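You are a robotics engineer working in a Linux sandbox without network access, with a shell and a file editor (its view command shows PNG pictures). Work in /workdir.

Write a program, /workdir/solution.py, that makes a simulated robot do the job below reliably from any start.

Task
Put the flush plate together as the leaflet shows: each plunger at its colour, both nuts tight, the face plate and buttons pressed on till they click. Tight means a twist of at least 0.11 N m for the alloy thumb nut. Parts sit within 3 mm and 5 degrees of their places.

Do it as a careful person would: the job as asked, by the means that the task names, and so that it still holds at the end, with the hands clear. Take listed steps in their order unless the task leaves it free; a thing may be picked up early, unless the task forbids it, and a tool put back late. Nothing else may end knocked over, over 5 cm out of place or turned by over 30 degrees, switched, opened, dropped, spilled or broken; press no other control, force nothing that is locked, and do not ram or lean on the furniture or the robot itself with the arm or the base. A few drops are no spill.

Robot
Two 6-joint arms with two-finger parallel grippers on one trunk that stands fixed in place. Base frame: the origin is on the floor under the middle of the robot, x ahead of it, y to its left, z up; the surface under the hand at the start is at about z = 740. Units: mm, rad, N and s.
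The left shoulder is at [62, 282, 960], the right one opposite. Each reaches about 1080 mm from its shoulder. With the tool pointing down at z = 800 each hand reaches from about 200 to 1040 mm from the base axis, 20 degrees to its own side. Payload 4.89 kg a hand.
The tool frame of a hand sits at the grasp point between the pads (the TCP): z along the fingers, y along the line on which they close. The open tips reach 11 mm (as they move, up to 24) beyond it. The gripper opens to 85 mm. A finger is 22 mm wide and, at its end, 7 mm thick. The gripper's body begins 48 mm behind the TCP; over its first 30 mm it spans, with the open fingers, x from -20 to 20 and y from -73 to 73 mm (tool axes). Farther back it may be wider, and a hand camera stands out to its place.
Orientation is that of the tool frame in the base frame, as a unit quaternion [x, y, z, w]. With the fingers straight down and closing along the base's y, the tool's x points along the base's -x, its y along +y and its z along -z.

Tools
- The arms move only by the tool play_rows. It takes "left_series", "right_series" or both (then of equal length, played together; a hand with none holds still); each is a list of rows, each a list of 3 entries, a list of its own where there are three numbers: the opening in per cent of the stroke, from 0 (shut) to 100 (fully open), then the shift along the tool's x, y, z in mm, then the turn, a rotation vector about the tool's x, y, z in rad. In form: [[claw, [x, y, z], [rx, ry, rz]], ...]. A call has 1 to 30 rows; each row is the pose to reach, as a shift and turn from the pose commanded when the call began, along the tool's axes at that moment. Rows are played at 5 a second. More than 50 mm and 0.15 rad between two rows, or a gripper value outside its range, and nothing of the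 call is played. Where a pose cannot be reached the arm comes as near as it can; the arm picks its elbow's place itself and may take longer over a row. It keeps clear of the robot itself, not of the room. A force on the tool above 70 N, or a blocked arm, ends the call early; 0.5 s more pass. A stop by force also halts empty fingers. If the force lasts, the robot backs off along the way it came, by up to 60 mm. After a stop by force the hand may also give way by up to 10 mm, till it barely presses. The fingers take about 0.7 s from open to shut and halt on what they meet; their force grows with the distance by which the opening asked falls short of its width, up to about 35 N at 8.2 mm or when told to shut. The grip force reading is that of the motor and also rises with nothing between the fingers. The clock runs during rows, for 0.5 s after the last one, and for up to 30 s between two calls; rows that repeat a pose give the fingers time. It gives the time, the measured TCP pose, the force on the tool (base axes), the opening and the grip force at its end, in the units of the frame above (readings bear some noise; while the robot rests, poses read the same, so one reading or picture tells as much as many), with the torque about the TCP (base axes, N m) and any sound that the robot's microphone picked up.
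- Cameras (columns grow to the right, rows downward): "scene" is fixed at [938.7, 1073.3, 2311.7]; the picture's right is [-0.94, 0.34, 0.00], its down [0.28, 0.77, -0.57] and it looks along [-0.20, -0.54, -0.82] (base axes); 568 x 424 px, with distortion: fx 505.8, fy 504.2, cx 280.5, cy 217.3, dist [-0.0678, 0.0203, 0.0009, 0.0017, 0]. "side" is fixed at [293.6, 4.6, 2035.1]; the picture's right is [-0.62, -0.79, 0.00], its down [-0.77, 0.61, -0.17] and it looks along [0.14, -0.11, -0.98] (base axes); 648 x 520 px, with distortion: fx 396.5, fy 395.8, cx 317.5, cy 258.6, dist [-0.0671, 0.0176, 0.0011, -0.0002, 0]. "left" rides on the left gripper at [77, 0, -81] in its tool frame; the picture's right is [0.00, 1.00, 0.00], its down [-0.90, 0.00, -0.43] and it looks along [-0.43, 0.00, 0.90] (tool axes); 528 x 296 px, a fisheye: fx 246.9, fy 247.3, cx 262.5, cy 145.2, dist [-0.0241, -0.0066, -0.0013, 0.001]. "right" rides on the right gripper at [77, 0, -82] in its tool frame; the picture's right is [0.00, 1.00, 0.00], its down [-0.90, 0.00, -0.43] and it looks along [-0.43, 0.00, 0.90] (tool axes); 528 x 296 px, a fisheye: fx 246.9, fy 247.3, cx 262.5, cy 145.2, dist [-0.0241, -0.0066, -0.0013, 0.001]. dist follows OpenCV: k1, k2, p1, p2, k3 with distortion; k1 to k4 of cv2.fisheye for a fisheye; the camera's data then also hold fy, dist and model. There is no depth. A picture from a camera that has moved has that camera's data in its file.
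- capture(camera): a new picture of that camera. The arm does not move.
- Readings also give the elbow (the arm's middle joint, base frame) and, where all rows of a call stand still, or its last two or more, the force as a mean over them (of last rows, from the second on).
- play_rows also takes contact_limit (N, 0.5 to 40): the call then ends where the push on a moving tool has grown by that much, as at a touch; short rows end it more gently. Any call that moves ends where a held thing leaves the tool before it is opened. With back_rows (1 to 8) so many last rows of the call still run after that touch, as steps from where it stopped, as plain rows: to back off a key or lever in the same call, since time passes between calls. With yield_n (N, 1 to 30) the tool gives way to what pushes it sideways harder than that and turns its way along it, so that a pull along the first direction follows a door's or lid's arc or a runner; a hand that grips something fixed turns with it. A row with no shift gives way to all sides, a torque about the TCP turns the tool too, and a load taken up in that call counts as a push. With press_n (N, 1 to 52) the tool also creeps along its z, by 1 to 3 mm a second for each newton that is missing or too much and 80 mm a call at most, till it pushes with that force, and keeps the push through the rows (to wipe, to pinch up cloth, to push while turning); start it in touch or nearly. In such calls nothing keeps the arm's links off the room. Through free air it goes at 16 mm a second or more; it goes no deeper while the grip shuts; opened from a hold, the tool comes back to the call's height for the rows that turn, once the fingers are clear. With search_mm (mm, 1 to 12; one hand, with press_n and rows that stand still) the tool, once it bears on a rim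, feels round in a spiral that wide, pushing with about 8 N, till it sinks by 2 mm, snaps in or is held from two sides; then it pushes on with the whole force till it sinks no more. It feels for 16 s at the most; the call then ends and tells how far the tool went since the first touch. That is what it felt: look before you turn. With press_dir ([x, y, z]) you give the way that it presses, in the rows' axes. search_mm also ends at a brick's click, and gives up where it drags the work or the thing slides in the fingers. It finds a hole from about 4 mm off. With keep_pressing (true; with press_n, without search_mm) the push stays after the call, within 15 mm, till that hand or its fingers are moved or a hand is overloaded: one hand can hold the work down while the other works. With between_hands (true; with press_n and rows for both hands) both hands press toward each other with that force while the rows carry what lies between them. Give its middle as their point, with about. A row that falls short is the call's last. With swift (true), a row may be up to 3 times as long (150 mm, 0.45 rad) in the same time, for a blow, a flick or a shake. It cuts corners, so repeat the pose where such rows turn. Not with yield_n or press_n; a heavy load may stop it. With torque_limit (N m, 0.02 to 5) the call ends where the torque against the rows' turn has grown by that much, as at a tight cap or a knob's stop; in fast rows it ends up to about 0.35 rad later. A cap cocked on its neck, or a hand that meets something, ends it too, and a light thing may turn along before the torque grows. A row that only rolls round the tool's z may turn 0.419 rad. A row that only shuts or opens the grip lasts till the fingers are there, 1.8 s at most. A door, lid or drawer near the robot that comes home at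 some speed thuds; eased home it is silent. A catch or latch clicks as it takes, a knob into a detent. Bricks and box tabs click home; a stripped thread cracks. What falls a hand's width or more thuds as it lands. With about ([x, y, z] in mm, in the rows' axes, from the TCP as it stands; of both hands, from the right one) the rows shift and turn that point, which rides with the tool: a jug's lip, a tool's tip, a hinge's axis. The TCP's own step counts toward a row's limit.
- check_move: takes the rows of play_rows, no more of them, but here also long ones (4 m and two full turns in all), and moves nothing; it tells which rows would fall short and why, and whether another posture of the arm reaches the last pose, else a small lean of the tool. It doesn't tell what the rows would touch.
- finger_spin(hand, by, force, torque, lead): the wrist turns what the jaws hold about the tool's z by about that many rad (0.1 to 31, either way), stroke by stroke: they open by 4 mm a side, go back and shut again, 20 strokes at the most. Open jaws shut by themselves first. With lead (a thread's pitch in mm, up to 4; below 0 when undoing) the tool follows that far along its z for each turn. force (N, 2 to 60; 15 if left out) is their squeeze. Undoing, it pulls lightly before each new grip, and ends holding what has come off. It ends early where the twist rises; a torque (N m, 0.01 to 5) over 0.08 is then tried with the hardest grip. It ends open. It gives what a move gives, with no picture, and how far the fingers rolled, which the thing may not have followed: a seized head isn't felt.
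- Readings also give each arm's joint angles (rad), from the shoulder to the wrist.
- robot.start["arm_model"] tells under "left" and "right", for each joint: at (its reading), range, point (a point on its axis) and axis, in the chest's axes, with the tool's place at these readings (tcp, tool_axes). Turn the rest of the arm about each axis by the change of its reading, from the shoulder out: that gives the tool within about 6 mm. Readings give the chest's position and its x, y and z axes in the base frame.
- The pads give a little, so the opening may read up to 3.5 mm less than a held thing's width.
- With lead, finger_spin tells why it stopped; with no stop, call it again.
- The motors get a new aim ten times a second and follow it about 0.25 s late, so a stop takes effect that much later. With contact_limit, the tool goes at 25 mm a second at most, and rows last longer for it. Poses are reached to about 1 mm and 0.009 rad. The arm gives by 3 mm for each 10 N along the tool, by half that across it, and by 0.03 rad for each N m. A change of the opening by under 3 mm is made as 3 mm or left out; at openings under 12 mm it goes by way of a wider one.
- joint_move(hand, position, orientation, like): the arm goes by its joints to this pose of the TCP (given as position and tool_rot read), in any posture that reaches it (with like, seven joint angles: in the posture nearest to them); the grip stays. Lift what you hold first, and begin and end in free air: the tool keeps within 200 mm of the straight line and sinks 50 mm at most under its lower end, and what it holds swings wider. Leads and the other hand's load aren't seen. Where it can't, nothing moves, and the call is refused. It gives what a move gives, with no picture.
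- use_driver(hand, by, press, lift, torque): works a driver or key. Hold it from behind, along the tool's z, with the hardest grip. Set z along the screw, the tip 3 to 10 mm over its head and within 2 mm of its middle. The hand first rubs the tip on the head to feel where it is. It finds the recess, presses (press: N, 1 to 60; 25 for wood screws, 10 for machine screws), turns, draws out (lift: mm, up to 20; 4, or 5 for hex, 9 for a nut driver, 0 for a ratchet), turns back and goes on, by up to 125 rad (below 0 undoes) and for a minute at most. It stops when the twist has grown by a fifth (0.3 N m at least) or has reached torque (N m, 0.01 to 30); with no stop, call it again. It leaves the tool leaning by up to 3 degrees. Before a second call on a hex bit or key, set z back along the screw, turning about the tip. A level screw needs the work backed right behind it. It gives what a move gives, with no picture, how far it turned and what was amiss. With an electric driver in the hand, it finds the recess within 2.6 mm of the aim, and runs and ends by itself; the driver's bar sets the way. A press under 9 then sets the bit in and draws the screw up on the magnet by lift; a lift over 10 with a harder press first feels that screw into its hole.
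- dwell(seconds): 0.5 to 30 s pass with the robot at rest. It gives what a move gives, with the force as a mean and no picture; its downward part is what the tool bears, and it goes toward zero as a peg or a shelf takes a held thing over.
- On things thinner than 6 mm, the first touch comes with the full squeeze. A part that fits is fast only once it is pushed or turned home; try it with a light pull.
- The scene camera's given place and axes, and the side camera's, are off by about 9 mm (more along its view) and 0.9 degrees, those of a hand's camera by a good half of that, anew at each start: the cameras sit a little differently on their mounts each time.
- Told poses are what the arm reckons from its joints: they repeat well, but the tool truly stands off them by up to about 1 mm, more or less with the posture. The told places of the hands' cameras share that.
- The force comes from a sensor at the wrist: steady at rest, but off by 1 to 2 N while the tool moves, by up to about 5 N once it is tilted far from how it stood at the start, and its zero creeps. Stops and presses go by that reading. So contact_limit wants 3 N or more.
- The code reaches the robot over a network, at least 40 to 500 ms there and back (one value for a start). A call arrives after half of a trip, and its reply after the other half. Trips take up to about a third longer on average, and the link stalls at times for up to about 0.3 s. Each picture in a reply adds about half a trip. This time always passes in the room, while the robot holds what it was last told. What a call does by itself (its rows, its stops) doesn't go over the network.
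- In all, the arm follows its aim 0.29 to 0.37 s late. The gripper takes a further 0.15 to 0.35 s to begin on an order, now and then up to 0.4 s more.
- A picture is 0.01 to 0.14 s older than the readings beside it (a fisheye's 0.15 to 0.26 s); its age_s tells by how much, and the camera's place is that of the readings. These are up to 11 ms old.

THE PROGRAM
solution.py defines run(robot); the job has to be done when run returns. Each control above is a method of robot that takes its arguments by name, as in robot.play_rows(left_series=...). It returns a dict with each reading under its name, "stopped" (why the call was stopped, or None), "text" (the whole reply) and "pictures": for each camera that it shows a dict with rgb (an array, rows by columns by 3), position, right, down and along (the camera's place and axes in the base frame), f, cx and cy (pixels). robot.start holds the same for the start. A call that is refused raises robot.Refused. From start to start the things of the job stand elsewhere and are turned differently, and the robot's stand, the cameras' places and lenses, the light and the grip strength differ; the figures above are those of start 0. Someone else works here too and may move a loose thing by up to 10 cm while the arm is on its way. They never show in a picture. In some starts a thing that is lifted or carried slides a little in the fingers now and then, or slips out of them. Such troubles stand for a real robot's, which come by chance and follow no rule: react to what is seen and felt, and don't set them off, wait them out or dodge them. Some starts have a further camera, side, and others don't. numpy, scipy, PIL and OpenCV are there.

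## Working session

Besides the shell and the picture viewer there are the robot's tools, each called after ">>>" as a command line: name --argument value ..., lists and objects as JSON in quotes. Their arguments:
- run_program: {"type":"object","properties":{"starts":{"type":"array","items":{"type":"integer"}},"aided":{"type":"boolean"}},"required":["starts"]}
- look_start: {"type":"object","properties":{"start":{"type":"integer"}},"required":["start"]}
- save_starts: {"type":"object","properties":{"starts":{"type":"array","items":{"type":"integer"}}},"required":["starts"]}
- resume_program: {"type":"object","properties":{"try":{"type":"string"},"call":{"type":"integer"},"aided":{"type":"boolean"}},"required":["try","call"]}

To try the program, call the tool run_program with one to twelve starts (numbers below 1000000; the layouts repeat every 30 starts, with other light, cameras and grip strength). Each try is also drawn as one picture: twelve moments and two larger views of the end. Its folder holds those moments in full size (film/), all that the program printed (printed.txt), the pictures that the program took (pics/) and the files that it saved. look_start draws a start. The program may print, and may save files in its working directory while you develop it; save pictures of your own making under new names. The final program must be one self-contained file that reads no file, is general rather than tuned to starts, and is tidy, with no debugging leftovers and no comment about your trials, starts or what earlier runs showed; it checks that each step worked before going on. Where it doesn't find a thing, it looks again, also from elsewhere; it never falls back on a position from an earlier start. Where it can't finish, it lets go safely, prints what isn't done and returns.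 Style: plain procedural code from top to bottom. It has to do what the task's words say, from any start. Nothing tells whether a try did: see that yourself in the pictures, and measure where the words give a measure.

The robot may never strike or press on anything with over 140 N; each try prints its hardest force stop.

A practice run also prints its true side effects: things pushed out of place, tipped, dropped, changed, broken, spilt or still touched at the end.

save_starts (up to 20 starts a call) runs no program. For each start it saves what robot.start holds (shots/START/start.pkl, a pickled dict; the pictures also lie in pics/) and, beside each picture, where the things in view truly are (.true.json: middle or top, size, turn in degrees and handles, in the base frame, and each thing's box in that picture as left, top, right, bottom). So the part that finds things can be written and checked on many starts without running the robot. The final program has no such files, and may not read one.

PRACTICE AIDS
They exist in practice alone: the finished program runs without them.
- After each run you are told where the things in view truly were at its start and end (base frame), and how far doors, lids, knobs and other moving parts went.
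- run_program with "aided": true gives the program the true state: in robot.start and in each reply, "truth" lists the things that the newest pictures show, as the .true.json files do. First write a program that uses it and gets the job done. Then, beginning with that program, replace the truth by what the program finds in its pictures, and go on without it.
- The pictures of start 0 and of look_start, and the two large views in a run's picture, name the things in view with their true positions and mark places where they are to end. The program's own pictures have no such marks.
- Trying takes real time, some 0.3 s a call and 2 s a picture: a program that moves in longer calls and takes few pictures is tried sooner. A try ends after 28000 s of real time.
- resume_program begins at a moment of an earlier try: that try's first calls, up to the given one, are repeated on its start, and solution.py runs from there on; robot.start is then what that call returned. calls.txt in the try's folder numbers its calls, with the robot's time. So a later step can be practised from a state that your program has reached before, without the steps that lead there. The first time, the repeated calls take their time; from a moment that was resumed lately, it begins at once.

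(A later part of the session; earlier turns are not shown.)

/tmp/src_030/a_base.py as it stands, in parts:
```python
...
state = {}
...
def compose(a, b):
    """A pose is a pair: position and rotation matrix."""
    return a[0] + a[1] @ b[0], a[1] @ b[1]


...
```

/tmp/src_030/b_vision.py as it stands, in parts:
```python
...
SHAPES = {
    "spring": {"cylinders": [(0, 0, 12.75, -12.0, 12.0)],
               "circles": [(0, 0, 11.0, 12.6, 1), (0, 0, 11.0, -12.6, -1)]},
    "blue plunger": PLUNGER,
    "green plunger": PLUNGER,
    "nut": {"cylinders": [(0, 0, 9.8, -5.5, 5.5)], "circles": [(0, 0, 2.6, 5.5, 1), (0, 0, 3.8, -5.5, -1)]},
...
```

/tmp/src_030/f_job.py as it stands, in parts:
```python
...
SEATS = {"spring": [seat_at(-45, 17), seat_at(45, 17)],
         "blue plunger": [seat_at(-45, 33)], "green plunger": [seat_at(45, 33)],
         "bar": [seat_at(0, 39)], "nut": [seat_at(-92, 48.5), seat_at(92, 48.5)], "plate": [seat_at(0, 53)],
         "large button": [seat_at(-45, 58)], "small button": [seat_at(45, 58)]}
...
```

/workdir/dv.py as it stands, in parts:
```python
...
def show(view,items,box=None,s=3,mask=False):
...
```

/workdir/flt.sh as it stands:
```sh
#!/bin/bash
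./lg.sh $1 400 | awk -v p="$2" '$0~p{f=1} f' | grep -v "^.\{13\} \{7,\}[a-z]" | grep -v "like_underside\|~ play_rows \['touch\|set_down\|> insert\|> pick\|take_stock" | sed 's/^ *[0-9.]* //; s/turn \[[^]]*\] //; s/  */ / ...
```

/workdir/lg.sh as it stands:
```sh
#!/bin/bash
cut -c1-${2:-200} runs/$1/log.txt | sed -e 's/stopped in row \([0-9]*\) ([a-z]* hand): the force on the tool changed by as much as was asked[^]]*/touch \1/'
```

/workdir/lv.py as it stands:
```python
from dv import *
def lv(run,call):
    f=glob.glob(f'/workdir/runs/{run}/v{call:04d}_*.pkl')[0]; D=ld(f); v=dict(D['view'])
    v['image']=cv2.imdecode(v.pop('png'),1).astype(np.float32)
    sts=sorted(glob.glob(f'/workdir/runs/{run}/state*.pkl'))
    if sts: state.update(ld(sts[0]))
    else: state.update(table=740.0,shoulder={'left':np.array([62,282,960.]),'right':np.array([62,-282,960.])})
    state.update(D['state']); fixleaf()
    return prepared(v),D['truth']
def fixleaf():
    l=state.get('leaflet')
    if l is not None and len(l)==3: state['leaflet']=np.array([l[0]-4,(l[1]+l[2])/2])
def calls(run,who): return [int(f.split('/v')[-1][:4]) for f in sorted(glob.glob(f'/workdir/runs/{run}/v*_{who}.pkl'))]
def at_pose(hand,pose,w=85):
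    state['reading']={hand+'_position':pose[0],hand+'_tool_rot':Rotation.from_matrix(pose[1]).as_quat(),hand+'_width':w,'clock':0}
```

>>> run_program --starts '[354,355,356,357,358,359,360,361,362,363,364,365]'

```text
start 354: the program ran to its end; ended at 2076 s after 1316 calls; force stops 0; side effects: none; picture: runs/032_start354/film.png
truly, at the start (base frame, mm): mounting frame middle [786.0, 43.0, 767.0], turned 51.0 degrees; retaining bar middle [964.0, 397.0, 753.0], turned -64.0 degrees; return spring middle [735.0, 392.0, 762.0], turned -145.0 degrees; blue plunger middle [777.0, 493.0, 772.0], turned 16.0 degrees; return spring middle [634.0, 366.0, 753.0], turned 71.0 degrees; green plunger middle [802.0, 358.0, 772.0], turned 134.0 degrees; face plate middle [848.0, -332.0, 755.0], turned -93.0 degrees; alloy thumb nut middle [670.0, 462.0, 750.0], turned -65.0 degrees; large flush button middle [667.0, -204.0, 757.0], turned -159.0 degrees; alloy thumb nut middle [632.0, 235.0, 745.0], turned 65.0 degrees; small flush button middle [697.0, -341.0, 759.0], turned 9.0 degrees; flush plate parts board middle [829.0, 382.0, 755.0], turned -90.0 degrees; flush plate fittings board middle [818.0, -301.0, 744.0], turned -94.0 degrees
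truly, at the end (base frame, mm): mounting frame middle [788.0, 45.0, 767.0], turned 51.0 degrees; retaining bar middle [787.0, 45.0, 787.0], turned 52.0 degrees; return spring middle [759.0, 10.0, 757.0], turned -113.0 degrees; blue plunger middle [759.0, 10.0, 773.0], turned 52.0 degrees; return spring middle [817.0, 79.0, 757.0], turned 97.0 degrees; green plunger middle [816.0, 80.0, 773.0], turned -177.0 degrees; face plate middle [848.0, -332.0, 755.0], turned -93.0 degrees; alloy thumb nut middle [737.0, 185.0, 745.0], turned 171.0 degrees; large flush button middle [667.0, -204.0, 757.0], turned -159.0 degrees; alloy thumb nut middle [730.0, -26.0, 789.0], turned 28.0 degrees; small flush button middle [697.0, -341.0, 759.0], turned 9.0 degrees
Not done: nut, plate, large button, small button
clock 2076.3 calls 1316 pictures 419 mounted 6 travel,lost spring,SEATED,travel,lost bar,COMB nut,sd nut,sd nut,sd nut,sd nut,sd nut,sd nut,sd nut,sd nut,sd nut,sd nut,sd nut,sd nut,sd nut,sd nut,sd nut,sd nut,sd nut,sd nut,sd nut,sd nut

start 355: the program ran to its end; ended at 980 s after 353 calls; force stops 0; side effects: none; picture: runs/032_start355/film.png
truly, at the start (base frame, mm): mounting frame middle [740.0, -49.0, 767.0], turned 172.0 degrees; retaining bar middle [752.0, 308.0, 753.0], turned 8.0 degrees; return spring middle [475.0, 198.0, 753.0], turned -110.0 degrees; blue plunger middle [659.0, 427.0, 772.0], turned 58.0 degrees; return spring middle [615.0, 350.0, 762.0], turned -96.0 degrees; green plunger middle [675.0, 232.0, 772.0], turned 77.0 degrees; face plate middle [753.0, -342.0, 755.0], turned 89.0 degrees; alloy thumb nut middle [535.0, 393.0, 745.0], turned -132.0 degrees; large flush button middle [565.0, -250.0, 757.0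], turned -11.0 degrees; alloy thumb nut middle [619.0, 162.0, 751.0], turned 17.0 degrees; small flush button middle [462.0, -404.0, 750.0], turned 24.0 degrees; flush plate fittings board middle [710.0, -359.0, 744.0], turned -98.0 degrees; flush plate parts board middle [718.0, 303.0, 755.0], turned -90.0 degrees
truly, at the end (base frame, mm): mounting frame middle [740.0, -47.0, 767.0], turned 172.0 degrees; retaining bar middle [741.0, -47.0, 779.0], turned -9.0 degrees; return spring middle [784.0, -52.0, 757.0], turned -120.0 degrees; blue plunger middle [785.0, -53.0, 773.0], turned 25.0 degrees; return spring middle [696.0, -40.0, 757.0], turned -105.0 degrees; green plunger middle [696.0, -40.0, 773.0], turned 70.0 degrees; face plate middle [740.0, -47.0, 793.0], turned 172.0 degrees; alloy thumb nut middle [831.0, -60.0, 788.0], turned -174.0 degrees; large flush button middle [785.0, -53.0, 798.0], turned -111.0 degrees; alloy thumb nut middle [649.0, -34.0, 788.0], turned 53.0 degrees; small flush button middle [696.0, -40.0, 798.0], turned 30.0 degrees; flush plate fittings board middle [710.0, -359.0, 744.0], turned -98.0 degrees; flush plate parts board middle [718.0, 303.0, 755.0], turned -90.0 degrees
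clock 980.4 calls 353 pictures 109 mounted 10 sd nut,sd large,sd large

start 356: the program ran to its end; ended at 959 s after 294 calls; force stops 0; side effects: none; picture: runs/032_start356/film.png
truly, at the start (base frame, mm): mounting frame middle [708.0, 127.0, 767.0], turned 79.0 degrees; retaining bar middle [887.0, 503.0, 753.0], turned 2.0 degrees; return spring middle [533.0, 400.0, 753.0], turned -81.0 degrees; blue plunger middle [755.0, 552.0, 772.0], turned 86.0 degrees; return spring middle [645.0, 292.0, 753.0], turned 175.0 degrees; green plunger middle [709.0, 395.0, 772.0], turned -70.0 degrees; face plate middle [861.0, -295.0, 754.0], turned 154.0 degrees; alloy thumb nut middle [624.0, 526.0, 754.0], turned -1.0 degrees; large flush button middle [646.0, -159.0, 759.0], turned 79.0 degrees; alloy thumb nut middle [568.0, 346.0, 745.0], turned 10.0 degrees; small flush button middle [671.0, -326.0, 758.0], turned 120.0 degrees; flush plate fittings board middle [762.0, -198.0, 744.0], turned -98.0 degrees; flush plate parts board middle [768.0, 453.0, 755.0], turned -90.0 degrees
truly, at the end (base frame, mm): mounting frame middle [708.0, 128.0, 767.0], turned 78.0 degrees; retaining bar middle [708.0, 127.0, 779.0], turned -102.0 degrees; return spring middle [698.0, 84.0, 757.0], turned 161.0 degrees; blue plunger middle [699.0, 84.0, 773.0], turned -27.0 degrees; return spring middle [717.0, 171.0, 757.0], turned 45.0 degrees; green plunger middle [718.0, 172.0, 773.0], turned -7.0 degrees; face plate middle [708.0, 128.0, 793.0], turned 78.0 degrees; alloy thumb nut middle [689.0, 38.0, 788.0], turned -163.0 degrees; large flush button middle [699.0, 84.0, 798.0], turned 141.0 degrees; alloy thumb nut middle [727.0, 218.0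, 788.0], turned 60.0 degrees; small flush button middle [718.0, 172.0, 798.0], turned -29.0 degrees; flush plate parts board middle [768.0, 453.0, 755.0], turned -90.0 degrees
clock 958.4 calls 294 pictures 92 mounted 10 sd spring,sd small

start 357: the program ran to its end; ended at 1042 s after 339 calls; force stops 0; side effects: none; picture: runs/032_start357/film.png
truly, at the start (base frame, mm): mounting frame middle [701.0, -68.0, 767.0], turned -140.0 degrees; retaining bar middle [824.0, 291.0, 753.0], turned 78.0 degrees; return spring middle [536.0, 183.0, 753.0], turned 92.0 degrees; blue plunger middle [717.0, 362.0, 772.0], turned -174.0 degrees; return spring middle [596.0, 107.0, 753.0], turned -138.0 degrees; green plunger middle [694.0, 240.0, 772.0], turned 123.0 degrees; face plate middle [724.0, -413.0, 755.0], turned -99.0 degrees; alloy thumb nut middle [601.0, 365.0, 754.0], turned -82.0 degrees; large flush button middle [595.0, -286.0, 759.0], turned 158.0 degrees; alloy thumb nut middle [621.0, 171.0, 754.0], turned 126.0 degrees; small flush button middle [505.0, -414.0, 755.0], turned -103.0 degrees; flush plate fittings board middle [675.0, -404.0, 744.0], turned -99.0 degrees; flush plate parts board middle [717.0, 260.0, 755.0], turned -91.0 degrees
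truly, at the end (base frame, mm): mounting frame middle [700.0, -69.0, 767.0], turned -141.0 degrees; retaining bar middle [700.0, -69.0, 779.0], turned 40.0 degrees; return spring middle [665.0, -99.0, 757.0], turned 12.0 degrees; blue plunger middle [735.0, -41.0, 773.0], turned -134.0 degrees; return spring middle [735.0, -41.0, 757.0], turned -8.0 degrees; green plunger middle [665.0, -98.0, 773.0], turned 163.0 degrees; face plate middle [700.0, -69.0, 793.0], turned -141.0 degrees; alloy thumb nut middle [771.0, -11.0, 788.0], turned -86.0 degrees; large flush button middle [735.0, -41.0, 798.0], turned 152.0 degrees; alloy thumb nut middle [629.0, -128.0, 788.0], turned 156.0 degrees; small flush button middle [665.0, -98.0, 798.0], turned 65.0 degrees; flush plate fittings board middle [675.0, -404.0, 744.0], turned -99.0 degrees; flush plate parts board middle [717.0, 260.0, 755.0], turned -91.0 degrees
clock 1042.1 calls 339 pictures 110 mounted 10 COMB spring,sd spring,sd large,sd small

start 358: the program ran to its end; ended at 931 s after 318 calls; force stops 0; side effects: none; picture: runs/032_start358/film.png
truly, at the start (base frame, mm): mounting frame middle [756.0, -59.0, 767.0], turned 163.0 degrees; retaining bar middle [867.0, 271.0, 753.0], turned -65.0 degrees; return spring middle [502.0, 371.0, 753.0], turned -102.0 degrees; blue plunger middle [725.0, 382.0, 772.0], turned -155.0 degrees; return spring middle [625.0, 290.0, 762.0], turned 43.0 degrees; green plunger middle [725.0, 233.0, 772.0], turned 4.0 degrees; face plate middle [794.0, -346.0, 755.0], turned -84.0 degrees; alloy thumb nut middle [658.0, 360.0, 754.0], turned -17.0 degrees; large flush button middle [556.0, -193.0, 750.0], turned 135.0 degrees; alloy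 thumb nut middle [616.0, 187.0, 754.0], turned -45.0 degrees; small flush button middle [640.0, -471.0, 759.0], turned 5.0 degrees; flush plate parts board middle [765.0, 301.0, 755.0], turned -91.0 degrees; flush plate fittings board middle [744.0, -352.0, 744.0], turned -84.0 degrees
truly, at the end (base frame, mm): mounting frame middle [726.0, -50.0, 767.0], turned 163.0 degrees; retaining bar middle [727.0, -50.0, 779.0], turned -17.0 degrees; return spring middle [769.0, -62.0, 757.0], turned -133.0 degrees; blue plunger middle [770.0, -63.0, 773.0], turned -174.0 degrees; return spring middle [683.0, -36.0, 757.0], turned 28.0 degrees; green plunger middle [684.0, -37.0, 773.0], turned -12.0 degrees; face plate middle [726.0, -50.0, 793.0], turned 163.0 degrees; alloy thumb nut middle [814.0, -77.0, 788.0], turned -56.0 degrees; large flush button middle [770.0, -63.0, 798.0], turned 103.0 degrees; alloy thumb nut middle [639.0, -23.0, 788.0], turned -74.0 degrees; small flush button middle [684.0, -37.0, 798.0], turned 2.0 degrees; flush plate fittings board middle [744.0, -352.0, 744.0], turned -84.0 degrees; flush plate parts board middle [765.0, 301.0, 755.0], turned -91.0 degrees
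clock 930.6 calls 318 pictures 101 mounted 10 travel,lost blue

start 359: the program ran to its end; ended at 937 s after 306 calls; force stops 0; side effects: none; picture: runs/032_start359/film.png
truly, at the start (base frame, mm): mounting frame middle [813.0, 137.0, 767.0], turned -166.0 degrees; retaining bar middle [982.0, 439.0, 752.0], turned 158.0 degrees; return spring middle [614.0, 306.0, 753.0], turned 37.0 degrees; blue plunger middle [833.0, 600.0, 763.0], turned -165.0 degrees; return spring middle [610.0, 373.0, 753.0], turned 164.0 degrees; green plunger middle [797.0, 419.0, 772.0], turned -114.0 degrees; face plate middle [863.0, -236.0, 755.0], turned -6.0 degrees; alloy thumb nut middle [664.0, 504.0, 750.0], turned -89.0 degrees; large flush button middle [689.0, -43.0, 756.0], turned -104.0 degrees; alloy thumb nut middle [719.0, 355.0, 754.0], turned -91.0 degrees; small flush button middle [659.0, -230.0, 759.0], turned 92.0 degrees; flush plate fittings board middle [792.0, -206.0, 744.0], turned -97.0 degrees; flush plate parts board middle [825.0, 448.0, 755.0], turned -91.0 degrees
truly, at the end (base frame, mm): mounting frame middle [743.0, 105.0, 767.0], turned -167.0 degrees; retaining bar middle [743.0, 106.0, 779.0], turned -167.0 degrees; return spring middle [699.0, 95.0, 757.0], turned 51.0 degrees; blue plunger middle [787.0, 116.0, 773.0], turned 178.0 degrees; return spring middle [786.0, 116.0, 757.0], turned 163.0 degrees; green plunger middle [699.0, 95.0, 773.0], turned -115.0 degrees; face plate middle [743.0, 105.0, 793.0], turned -167.0 degrees; alloy thumb nut middle [653.0, 84.0, 788.0], turned 38.0 degrees; large flush button middle [787.0, 116.0, 798.0], turned -129.0 degrees; alloy thumb nut middle [832.0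, 126.0, 788.0], turned -99.0 degrees; small flush button middle [699.0, 95.0, 798.0], turned 106.0 degrees; flush plate parts board middle [825.0, 448.0, 755.0], turned -91.0 degrees
clock 937.3 calls 306 pictures 92 mounted 10 sd nut,sd large

start 360: the program ran to its end; ended at 911 s after 328 calls; force stops 0; side effects: none; picture: runs/032_start360/film.png
truly, at the start (base frame, mm): mounting frame middle [755.0, 100.0, 767.0], turned -149.0 degrees; retaining bar middle [813.0, 470.0, 753.0], turned 63.0 degrees; return spring middle [595.0, 511.0, 753.0], turned 88.0 degrees; blue plunger middle [705.0, 552.0, 763.0], turned -156.0 degrees; return spring middle [520.0, 265.0, 753.0], turned 65.0 degrees; green plunger middle [731.0, 318.0, 772.0], turned 61.0 degrees; face plate middle [837.0, -284.0, 754.0], turned 91.0 degrees; alloy thumb nut middle [654.0, 422.0, 754.0], turned -156.0 degrees; large flush button middle [615.0, -168.0, 759.0], turned 156.0 degrees; alloy thumb nut middle [660.0, 272.0, 754.0], turned 63.0 degrees; small flush button middle [654.0, -359.0, 757.0], turned 77.0 degrees; flush plate parts board middle [768.0, 403.0, 755.0], turned -90.0 degrees; flush plate fittings board middle [760.0, -220.0, 744.0], turned -92.0 degrees
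truly, at the end (base frame, mm): mounting frame middle [754.0, 100.0, 767.0], turned -150.0 degrees; retaining bar middle [755.0, 100.0, 779.0], turned 30.0 degrees; return spring middle [794.0, 122.0, 757.0], turned 151.0 degrees; blue plunger middle [794.0, 122.0, 773.0], turned -157.0 degrees; return spring middle [715.0, 77.0, 757.0], turned 96.0 degrees; green plunger middle [716.0, 77.0, 773.0], turned 92.0 degrees; face plate middle [754.0, 100.0, 793.0], turned -150.0 degrees; alloy thumb nut middle [834.0, 146.0, 788.0], turned -168.0 degrees; large flush button middle [794.0, 122.0, 798.0], turned 128.0 degrees; alloy thumb nut middle [675.0, 53.0, 788.0], turned 86.0 degrees; small flush button middle [716.0, 77.0, 798.0], turned 169.0 degrees; flush plate parts board middle [768.0, 403.0, 755.0], turned -90.0 degrees
clock 910.6 calls 328 pictures 103 mounted 10 sd spring,travel,lost plate,sd small

start 361: the program ran to its end; ended at 1223 s after 454 calls; force stops 0; side effects: none; picture: runs/032_start361/film.png
truly, at the start (base frame, mm): mounting frame middle [846.0, -50.0, 767.0], turned 79.0 degrees; retaining bar middle [893.0, 377.0, 753.0], turned -178.0 degrees; return spring middle [640.0, 340.0, 753.0], turned 91.0 degrees; blue plunger middle [808.0, 280.0, 772.0], turned -18.0 degrees; return spring middle [640.0, 173.0, 753.0], turned -100.0 degrees; green plunger middle [798.0, 178.0, 772.0], turned -90.0 degrees; face plate middle [864.0, -374.0, 755.0], turned -91.0 degrees; alloy thumb nut middle [690.0, 400.0, 745.0], turned 100.0 degrees; large flush button middle [673.0, -253.0, 759.0], turned -13.0 degrees; alloy thumb nut middle [738.0, 176.0, 754.0], turned -54.0 degrees; small flush button middle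 [720.0, -390.0, 759.0], turned 92.0 degrees; flush plate parts board middle [818.0, 253.0, 755.0], turned -90.0 degrees; flush plate fittings board middle [814.0, -373.0, 744.0], turned -91.0 degrees
truly, at the end (base frame, mm): mounting frame middle [814.0, -17.0, 767.0], turned 70.0 degrees; retaining bar middle [815.0, -17.0, 779.0], turned 70.0 degrees; return spring middle [799.0, -59.0, 757.0], turned -56.0 degrees; blue plunger middle [799.0, -60.0, 773.0], turned -53.0 degrees; return spring middle [830.0, 26.0, 757.0], turned -113.0 degrees; green plunger middle [829.0, 25.0, 773.0], turned 175.0 degrees; face plate middle [814.0, -17.0, 793.0], turned 70.0 degrees; large flush button middle [799.0, -60.0, 798.0], turned 12.0 degrees; alloy thumb nut middle [783.0, -104.0, 788.0], turned -172.0 degrees; small flush button middle [829.0, 25.0, 798.0], turned 178.0 degrees
clock 1222.6 calls 454 pictures 147 mounted 10 sd spring,sd spring,pick,sd blue,sd blue,sd blue,fix_frame,fix_frame,sd nut,fix_frame

start 362: the program ran to its end; ended at 960 s after 315 calls; force stops 0; side effects: none; picture: runs/032_start362/film.png
truly, at the start (base frame, mm): mounting frame middle [710.0, 0.0, 767.0], turned -172.0 degrees; retaining bar middle [855.0, 420.0, 753.0], turned 58.0 degrees; return spring middle [643.0, 440.0, 762.0], turned 162.0 degrees; blue plunger middle [718.0, 427.0, 772.0], turned -23.0 degrees; return spring middle [541.0, 241.0, 753.0], turned -63.0 degrees; green plunger middle [752.0, 267.0, 772.0], turned -89.0 degrees; face plate middle [808.0, -304.0, 755.0], turned -83.0 degrees; alloy thumb nut middle [608.0, 389.0, 745.0], turned -27.0 degrees; large flush button middle [652.0, -269.0, 759.0], turned -83.0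 degrees; alloy thumb nut middle [682.0, 217.0, 754.0], turned 149.0 degrees; small flush button middle [615.0, -364.0, 759.0], turned 76.0 degrees; flush plate fittings board middle [759.0, -311.0, 744.0], turned -83.0 degrees; flush plate parts board middle [771.0, 342.0, 755.0], turned -89.0 degrees
truly, at the end (base frame, mm): mounting frame middle [710.0, 1.0, 767.0], turned -173.0 degrees; retaining bar middle [710.0, 2.0, 779.0], turned 7.0 degrees; return spring middle [755.0, 8.0, 757.0], turned 154.0 degrees; blue plunger middle [755.0, 8.0, 773.0], turned -30.0 degrees; return spring middle [666.0, -4.0, 757.0], turned -56.0 degrees; green plunger middle [666.0, -5.0, 773.0], turned -82.0 degrees; face plate middle [710.0, 1.0, 793.0], turned -173.0 degrees; alloy thumb nut middle [801.0, 13.0, 788.0], turned -42.0 degrees; large flush button middle [755.0, 8.0, 798.0], turned -106.0 degrees; alloy thumb nut middle [619.0, -11.0, 788.0], turned 129.0 degrees; small flush button middle [666.0, -5.0, 798.0], turned 113.0 degrees; flush plate parts board middle [771.0, 342.0, 755.0], turned -89.0 degrees; flush plate fittings board middle [759.0, -311.0, 744.0], turned -83.0 degrees
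clock 959.9 calls 315 pictures 107 mounted 10 COMB spring,COMB spring

start 363: the program ran to its end; ended at 892 s after 319 calls; force stops 0; side effects: none; picture: runs/032_start363/film.png
truly, at the start (base frame, mm): mounting frame middle [656.0, -39.0, 767.0], turned 14.0 degrees; retaining bar middle [806.0, 285.0, 753.0], turned 6.0 degrees; return spring middle [535.0, 244.0, 753.0], turned 21.0 degrees; blue plunger middle [729.0, 451.0, 763.0], turned -48.0 degrees; return spring middle [609.0, 308.0, 762.0], turned -113.0 degrees; green plunger middle [657.0, 238.0, 772.0], turned -98.0 degrees; face plate middle [728.0, -364.0, 755.0], turned -97.0 degrees; alloy thumb nut middle [596.0, 448.0, 749.0], turned 178.0 degrees; large flush button middle [558.0, -224.0, 759.0], turned 73.0 degrees; alloy thumb nut middle [570.0, 161.0, 750.0], turned -32.0 degrees; small flush button middle [510.0, -453.0, 758.0], turned 133.0 degrees; flush plate fittings board middle [678.0, -358.0, 744.0], turned -97.0 degrees; flush plate parts board middle [718.0, 303.0, 755.0], turned -90.0 degrees
truly, at the end (base frame, mm): mounting frame middle [656.0, -39.0, 767.0], turned 14.0 degrees; retaining bar middle [657.0, -39.0, 779.0], turned 14.0 degrees; return spring middle [700.0, -28.0, 757.0], turned 35.0 degrees; blue plunger middle [613.0, -50.0, 773.0], turned -49.0 degrees; return spring middle [612.0, -50.0, 757.0], turned -98.0 degrees; green plunger middle [700.0, -29.0, 773.0], turned -83.0 degrees; face plate middle [656.0, -39.0, 793.0], turned 14.0 degrees; alloy thumb nut middle [745.0, -17.0, 788.0], turned 44.0 degrees; large flush button middle [613.0, -50.0, 798.0], turned 58.0 degrees; alloy thumb nut middle [567.0,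 -62.0, 788.0], turned 81.0 degrees; small flush button middle [700.0, -29.0, 798.0], turned -59.0 degrees; flush plate fittings board middle [678.0, -358.0, 744.0], turned -97.0 degrees; flush plate parts board middle [718.0, 303.0, 755.0], turned -90.0 degrees
clock 892.0 calls 319 pictures 98 mounted 10 sd nut,sd nut,sd small

start 364: the program ran to its end; ended at 1265 s after 466 calls; force stops 0; side effects: none; picture: runs/032_start364/film.png
truly, at the start (base frame, mm): mounting frame middle [712.0, -1.0, 767.0], turned 76.0 degrees; retaining bar middle [797.0, 372.0, 753.0], turned 110.0 degrees; return spring middle [491.0, 408.0, 753.0], turned 96.0 degrees; blue plunger middle [618.0, 340.0, 772.0], turned -13.0 degrees; return spring middle [435.0, 154.0, 753.0], turned -125.0 degrees; green plunger middle [660.0, 266.0, 772.0], turned 178.0 degrees; face plate middle [758.0, -342.0, 755.0], turned -177.0 degrees; alloy thumb nut middle [562.0, 361.0, 754.0], turned 116.0 degrees; large flush button middle [529.0, -291.0, 759.0], turned 161.0 degrees; alloy thumb nut middle [579.0, 158.0, 750.0], turned 20.0 degrees; small flush button middle [523.0, -448.0, 759.0], turned 53.0 degrees; flush plate fittings board middle [668.0, -318.0, 744.0], turned -91.0 degrees; flush plate parts board middle [668.0, 303.0, 755.0], turned -90.0 degrees; flush plate leaflet middle [936.0, -11.0, 873.0], turned -90.0 degrees
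truly, at the end (base frame, mm): mounting frame middle [712.0, 1.0, 767.0], turned 74.0 degrees; retaining bar middle [712.0, 1.0, 779.0], turned 74.0 degrees; return spring middle [699.0, -42.0, 757.0], turned -60.0 degrees; blue plunger middle [699.0, -42.0, 773.0], turned -118.0 degrees; return spring middle [725.0, 44.0, 757.0], turned 145.0 degrees; green plunger middle [725.0, 45.0, 773.0], turned 73.0 degrees; face plate middle [712.0, 1.0, 793.0], turned 74.0 degrees; alloy thumb nut middle [686.0, -87.0, 788.0], turned -26.0 degrees; large flush button middle [699.0, -42.0, 798.0], turned -125.0 degrees; alloy thumb nut middle [738.0, 90.0, 788.0], turned 17.0 degrees; small flush button middle [725.0, 45.0, 798.0], turned 128.0 degrees; flush plate fittings board middle [668.0, -318.0, 744.0], turned -91.0 degrees; flush plate parts board middle [668.0, 303.0, 755.0], turned -90.0 degrees
clock 1265.2 calls 466 pictures 142 mounted 10 sd spring,sd spring,sd nut,slid,sd nut,sd nut,sd small,travel,lost small,SEARCH,sd small,travel,lost small,sd small,sd small

start 365: the program ran to its end; ended at 1097 s after 359 calls; force stops 0; side effects: none; picture: runs/032_start365/film.png
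truly, at the start (base frame, mm): mounting frame middle [687.0, 50.0, 767.0], turned -2.0 degrees; retaining bar middle [818.0, 389.0, 753.0], turned 1.0 degrees; return spring middle [633.0, 374.0, 762.0], turned 16.0 degrees; blue plunger middle [704.0, 527.0, 772.0], turned 171.0 degrees; return spring middle [419.0, 298.0, 753.0], turned -131.0 degrees; green plunger middle [721.0, 331.0, 772.0], turned -141.0 degrees; face plate middle [747.0, -258.0, 755.0], turned -84.0 degrees; alloy thumb nut middle [627.0, 548.0, 750.0], turned -157.0 degrees; large flush button middle [569.0, -172.0, 759.0], turned -46.0 degrees; alloy thumb nut middle [516.0, 273.0, 745.0], turned -179.0 degrees; small flush button middle [571.0, -300.0, 759.0], turned -126.0 degrees; flush plate parts board middle [718.0, 403.0, 755.0], turned -90.0 degrees; flush plate fittings board middle [697.0, -263.0, 744.0], turned -84.0 degrees; flush plate leaflet middle [993.0, 90.0, 873.0], turned -90.0 degrees
truly, at the end (base frame, mm): mounting frame middle [687.0, 50.0, 767.0], turned -2.0 degrees; retaining bar middle [687.0, 50.0, 779.0], turned -2.0 degrees; return spring middle [732.0, 48.0, 757.0], turned -1.0 degrees; blue plunger middle [643.0, 51.0, 773.0], turned 145.0 degrees; return spring middle [643.0, 52.0, 757.0], turned -133.0 degrees; green plunger middle [732.0, 48.0, 773.0], turned -144.0 degrees; face plate middle [687.0, 50.0, 793.0], turned -2.0 degrees; alloy thumb nut middle [779.0, 46.0, 788.0], turned 149.0 degrees; large flush button middle [643.0, 51.0, 798.0], turned -63.0 degrees; alloy thumb nut middle [595.0, 53.0, 788.0], turned 158.0 degrees; small flush button middle [732.0, 48.0, 798.0], turned -128.0 degrees; flush plate parts board middle [718.0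, 403.0, 755.0], turned -90.0 degrees; flush plate fittings board middle [697.0, -263.0, 744.0], turned -84.0 degrees
clock 1096.6 calls 359 pictures 114 mounted 10 travel,lost bar,no plan,push,sd bar,sd nut,lost plate,SEATED
```

```bash
cd /workdir; echo "032 354-365 11/12 (354 bar high)" >> tally.txt; ./flt.sh 032_start354 "install \\\\('bar" 1 62 135 | grep -v "comb_table\|inspect spring\|best_plan" | head -52
```

```text
c139 > install ('bar', array([ 0., 0., 39.]))
c145 < inspect bar [963.4 396.7 752.9] tilt 0.0 yaw -64.1 {'bar': 0.71} 
c148 < lower gap 0.1 off [-0.42, -0.49] F [0.1, -0.4, 0.7] w 49.9 
c150 < pick True w 32.0 support 0.88 shift [-0.08, 0.48, -0.11] 
c151 ~ play_rows ['stopped in row 20 (left hand): the held thing left the tool; the commanded pose is now the measured one'] {}
c151 < travel FAILED False left goal [785.8 43.3 828. ] tilt 180.0 yaw -128.8 at [786.5 50.7 865.4] tilt 179.9 yaw -131.1 
c151 < lose bar 
c152 < insert False 
c152 > came_to_its_seat 
c155 < lower gap -6.7 off [0.03, -0.14] F [0.0, 0.1, 0.7] w 0.0 
c156 < came_to_its_seat False 
c156 > survey None
c173 < fix_frame True support 0.69 shift [0.16, 0.77, 0.0] [785.1 43.7 740. ] tilt 0.0 yaw 51.2 
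c180 < inspect bar [791.6 96.6 754.6] tilt 4.0 yaw -130.0 {'bar': 0.75} 
c183 < lower gap 0.6 off [0.44, 0.13] F [0.1, 0.2, 0.3] w 39.8 
c184 < way_out [-4. 4. 0.] 
c186 < pick True w 32.0 support 0.88 shift [-0.25, -0.08, 0.19] 
c188 < seen_in_hand True support 0.81 shift [0.16, -0.03, -1.15] v0188_insert.pkl 
c188 < fix_frame True support 0.74 shift [0.06, -0.32, 0.0] [785.4 43.6 740. ] tilt 0.0 yaw 51.4 
c189 < lower gap 11.0 off [-0.75, -0.96] F [-0.4, -0.6, 0.5] w 32.0 
c191 < seen_in_hand True support 0.45 shift [-0.6, 1.01, 0.25] v0191_insert.pkl 
c191 < fix_frame True support 0.71 shift [1.61, -0.17, 0.0] [786.5 44.7 740. ] tilt 0.0 yaw 51.4 
c192 < lower gap 11.9 off [-0.26, -0.32] F [-0.4, -0.5, -0.3] w 32.0 
c194 < seen_in_hand True support 0.50 shift [-0.4, 0.11, 0.77] v0194_insert.pkl 
c194 < fix_frame True support 0.74 shift [0.17, -0.05, 0.0] [786.7 44.8 740. ] tilt 0.0 yaw 51.3 
c195 < lower gap 13.1 off [-0.19, 0.19] F [-0.4, 0.6, -0.2] w 32.0 
c197 < seen_in_hand True support 0.52 shift [-0.22, -0.15, 1.45] v0197_insert.pkl 
c197 < fix_frame True support 0.75 shift [0.15, -0.02, 0.0] [786.8 44.9 740. ] tilt 0.0 yaw 51.4 
c198 < lower gap 2.1 off [-0.42, -0.42] F [-0.4, 0.5, 1.2] w 32.0 
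c198 < insert True 
c201 < seen_on_seat True bar support 0.44 shift [-0.45, 0.29, 0.33] 
c201 < install True cpu 23
c201 > install ('nut', array([-92. , 0. , 48.5]))
c207 > survey None
c224 < fix_frame True support 0.70 shift [-0.23, 0.67, 0.0] [786.1 45.2 740. ] tilt 0.0 yaw 51.2 
c231 < inspect nut [547.8 217.8 745. ] tilt 0.0 yaw -0.2 {'spring': 0.16, 'nut': 0.75, 'holder': 0.18} 
c234 < lower gap 0.5 off [0.74, 0.47] F [-0.2, 0.1, 0.0] w 35.1 
c236 < pick True w 19.5 support 0.69 shift [0.07, 0.03, 0.05] 
c238 < seen_in_hand True support 0.68 shift [0.01, -0.05, 0.06] v0238_insert.pkl 
c238 < fix_frame True support 0.69 shift [-0.15, -0.44, 0.0] [786.4 44.8 740. ] tilt 0.0 yaw 51.2 
c239 < lower gap -0.4 off [0.08, 0.32] F [0.6, 0.3, 1.5] w 19.5 
c239 < insert True 
c239 > tighten 
c240 ~ finger_spin ['fingers rolled: 19.722', 'strokes: 7'] {'hand': 'left', 'by': 31, 'force': 20, 'torque': 0.15, 'lead': 0.8}
c242 ~ finger_spin ['fingers rolled: 6.615', 'strokes: 5', 'stopped: the twist at the wrist rose to the torque asked for'] {'hand': 'le
c243 ~ finger_spin ['fingers rolled: 0.0', 'strokes: 2', 'stopped: the twist at the wrist rose to the torque asked for'] {'hand': 'left
c244 ~ finger_spin ['fingers rolled: 0.0', 'strokes: 2', 'stopped: the twist at the wrist rose to the torque asked for'] {'hand': 'left
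c248 < lower gap 0.3 off [-0.45, -0.22] F [0.2, 0.6, 0.8] w 0.0 
c254 < fix_frame True support 0.80 shift [0.02, -0.07, 0.0] [786.4 44.7 740. ] tilt 0.0 yaw 51.3 
c254 < tighten True 
c254 < install True cpu 69
c254 > install ('nut', array([92. , 0. , 48.5]))
```

```bash
cd /workdir && ./flt.sh 032_start354 "install \\\\('nut', array\\\\(.92" 1 30 135 | grep "lower\|insert" | head -8; cat > t57.py <<'E'
from lv import *
run='032_start354'; ims=[]
for c in (188,197,201):
    v,T=lv(run,c)
    pose=compose(v['tool'],state['held']['pose']) if state['held'] else compose(state['frame'],SEATS['bar'][0])
    ims.append(show(v,[(SHAPES['bar'],pose)],s=2)[::1])
c=calls(run,'close_views'); c=[x for x in c if 250<=x<=254][0]
v,T=lv(run,c); ims.append(show(v,[(SHAPES['bar'],compose(state['frame'],SEATS['bar'][0]))],s=2))
cv2.imwrite('v/a.png',cv2.resize(np.vstack([np.hstack(ims[:2]),np.hstack(ims[2:])]),None,fx=0.85,fy=0.85,interpolation=cv2.INTER_AREA))
E
python3 t57.py
```

```text
c264 < lower gap 0.2 off [-0.12, 0.39] F [-0.2, -0.4, -1.3] w 35.1 
c268 < lower gap -0.7 off [-0.47, 0.02] F [0.5, 0.4, 0.5] w 19.5 
c279 < lower gap -0.2 off [0.42, 0.03] F [-0.2, 0.3, -0.4] w 35.5 
c283 < seen_in_hand True support 0.61 shift [0.71, -0.07, 0.06] v0283_insert.pkl 
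c284 < lower gap 11.3 off [0.04, 0.43] F [-0.1, 0.0, 0.7] w 19.5 
c286 < seen_in_hand True support 0.60 shift [0.69, -0.06, 0.13] v0286_insert.pkl 
c287 < lower gap 11.4 off [0.49, -0.47] F [0.1, -0.1, 0.3] w 19.5 
c289 < seen_in_hand True support 0.62 shift [0.66, -0.06, 0.16] v0289_insert.pkl 
```

View /workdir/v/a.png

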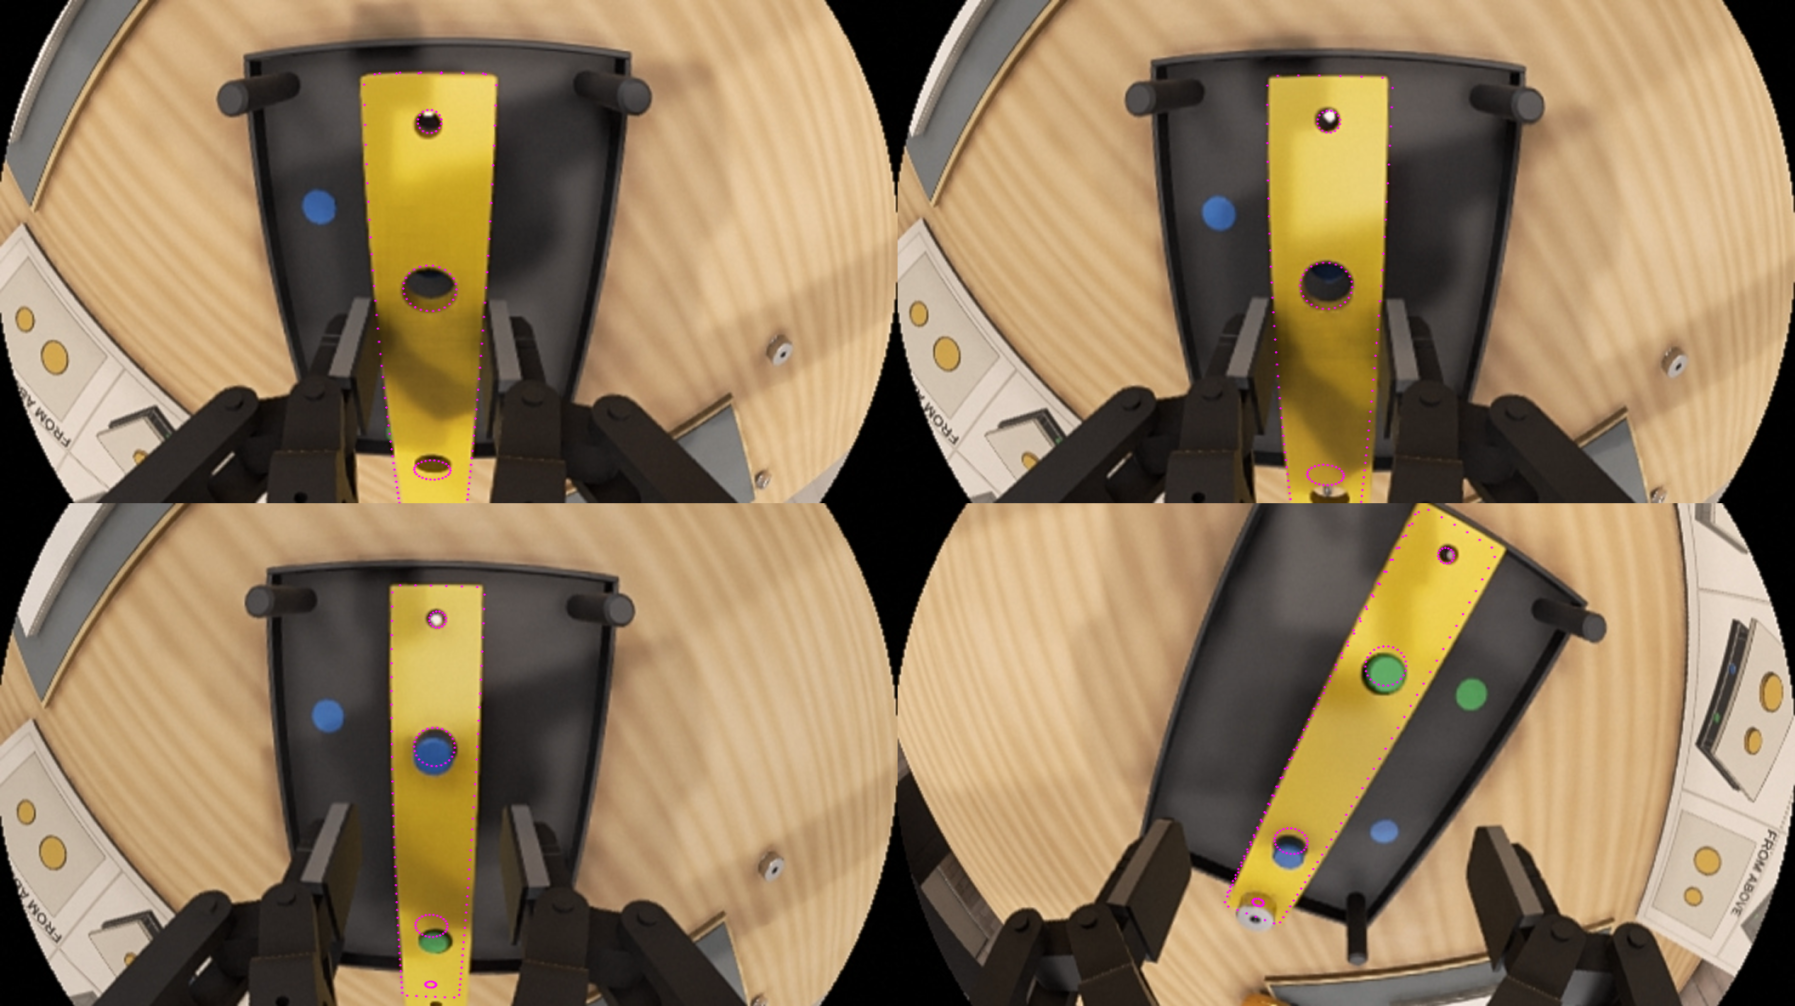

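```bash
cd /workdir && ./flt.sh 032_start361 "install \\\\('bar" 1 120 150 | grep "fix_frame\|finger_spin\|tighten\|insert\|install\|gap" | sed 's/< fix_frame/ff/; s/740. \] tilt 0.0//; s/{.*//; s/F \[.*//' | awk '/install \(.plate/{exit} {print}' | tail -42
```

```text
c250 < lower gap 0.0 off [0.73, -0.06] 
c250 < insert True 
c253 < install True 
c253 > install ('nut', array([-92. , 0. , 48.5]))
c262 < lower gap 0.1 off [-0.03, 0.01] 
c266 < seen_in_hand True support 0.82 shift [-0.07, 0.03, -0.25] v0266_insert.pkl 
c266 ff True support 0.84 shift [0.63, 0.43, 0.0] [811.9 -16.3  yaw 78.5 
c267 < lower gap 0.9 off [0.23, -0.27] 
c267 < insert True 
c267 > tighten 
c268 ~ finger_spin ['fingers rolled: 17.104', 'strokes: 6'] 
c270 ~ finger_spin ['fingers rolled: 15.708', 'strokes: 6'] 
c272 ~ finger_spin ['fingers rolled: 4.852', 'strokes: 4', 'stopped: the twist at the wrist rose to the torque asked for'] 
c273 ~ finger_spin ['fingers rolled: 0.0', 'strokes: 2', 'stopped: the twist at the wrist rose to the torque asked for'] 
c274 ~ finger_spin ['fingers rolled: 0.0', 'strokes: 2', 'stopped: the twist at the wrist rose to the torque asked for'] 
c278 < lower gap -0.1 off [0.13, -1.04] 
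c284 ff False support 0.39 shift [-2.42, -2.41, 0.0] [811.9 -16.3  yaw 78.5 
c284 < tighten True 
c284 < install True 
c284 > install ('nut', array([92. , 0. , 48.5]))
c301 ff True support 0.46 shift [0.22, -3.37, 0.0] [815.2 -16.8  yaw 76.6 
c311 < lower gap 0.3 off [-0.24, 0.03] 
c316 < seen_in_hand True support 0.79 shift [0.43, -0.02, 0.02] v0316_insert.pkl 
c316 ff False support 0.26 shift [0.25, 0.12, 0.0] [815.2 -16.8  yaw 76.6 
c316 < insert False 
c318 < lower gap 0.3 off [0.52, -0.38] 
c337 ff True support 0.50 shift [0.1, -1.85, 0.0] [817. -17.1  yaw 75.2 
c347 < lower gap -0.2 off [0.74, -0.24] 
c351 < seen_in_hand True support 0.81 shift [0.13, 0.01, -0.07] v0351_insert.pkl 
c351 ff True support 0.77 shift [-0.69, -2.54, 0.0] [819.3 -18.4  yaw 73.4 
c353 < lower gap 1.3 off [-0.45, -0.0] 
c353 < insert True 
c353 > tighten 
c354 ~ finger_spin ['fingers rolled: 19.897', 'strokes: 7'] 
c356 ~ finger_spin ['fingers rolled: 15.708', 'strokes: 6'] 
c358 ~ finger_spin ['fingers rolled: 1.815', 'strokes: 3', 'stopped: the twist at the wrist rose to the torque asked for'] 
c359 ~ finger_spin ['fingers rolled: 0.0', 'strokes: 2', 'stopped: the twist at the wrist rose to the torque asked for'] 
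c360 ~ finger_spin ['fingers rolled: 0.0', 'strokes: 2', 'stopped: the twist at the wrist rose to the torque asked for'] 
c364 < lower gap 0.0 off [0.07, -0.16] 
c370 ff False support 0.34 shift [-2.95, 1.32, 0.0] [819.3 -18.4  yaw 73.4 
c370 < tighten True 
c370 < install True cpu 44
```

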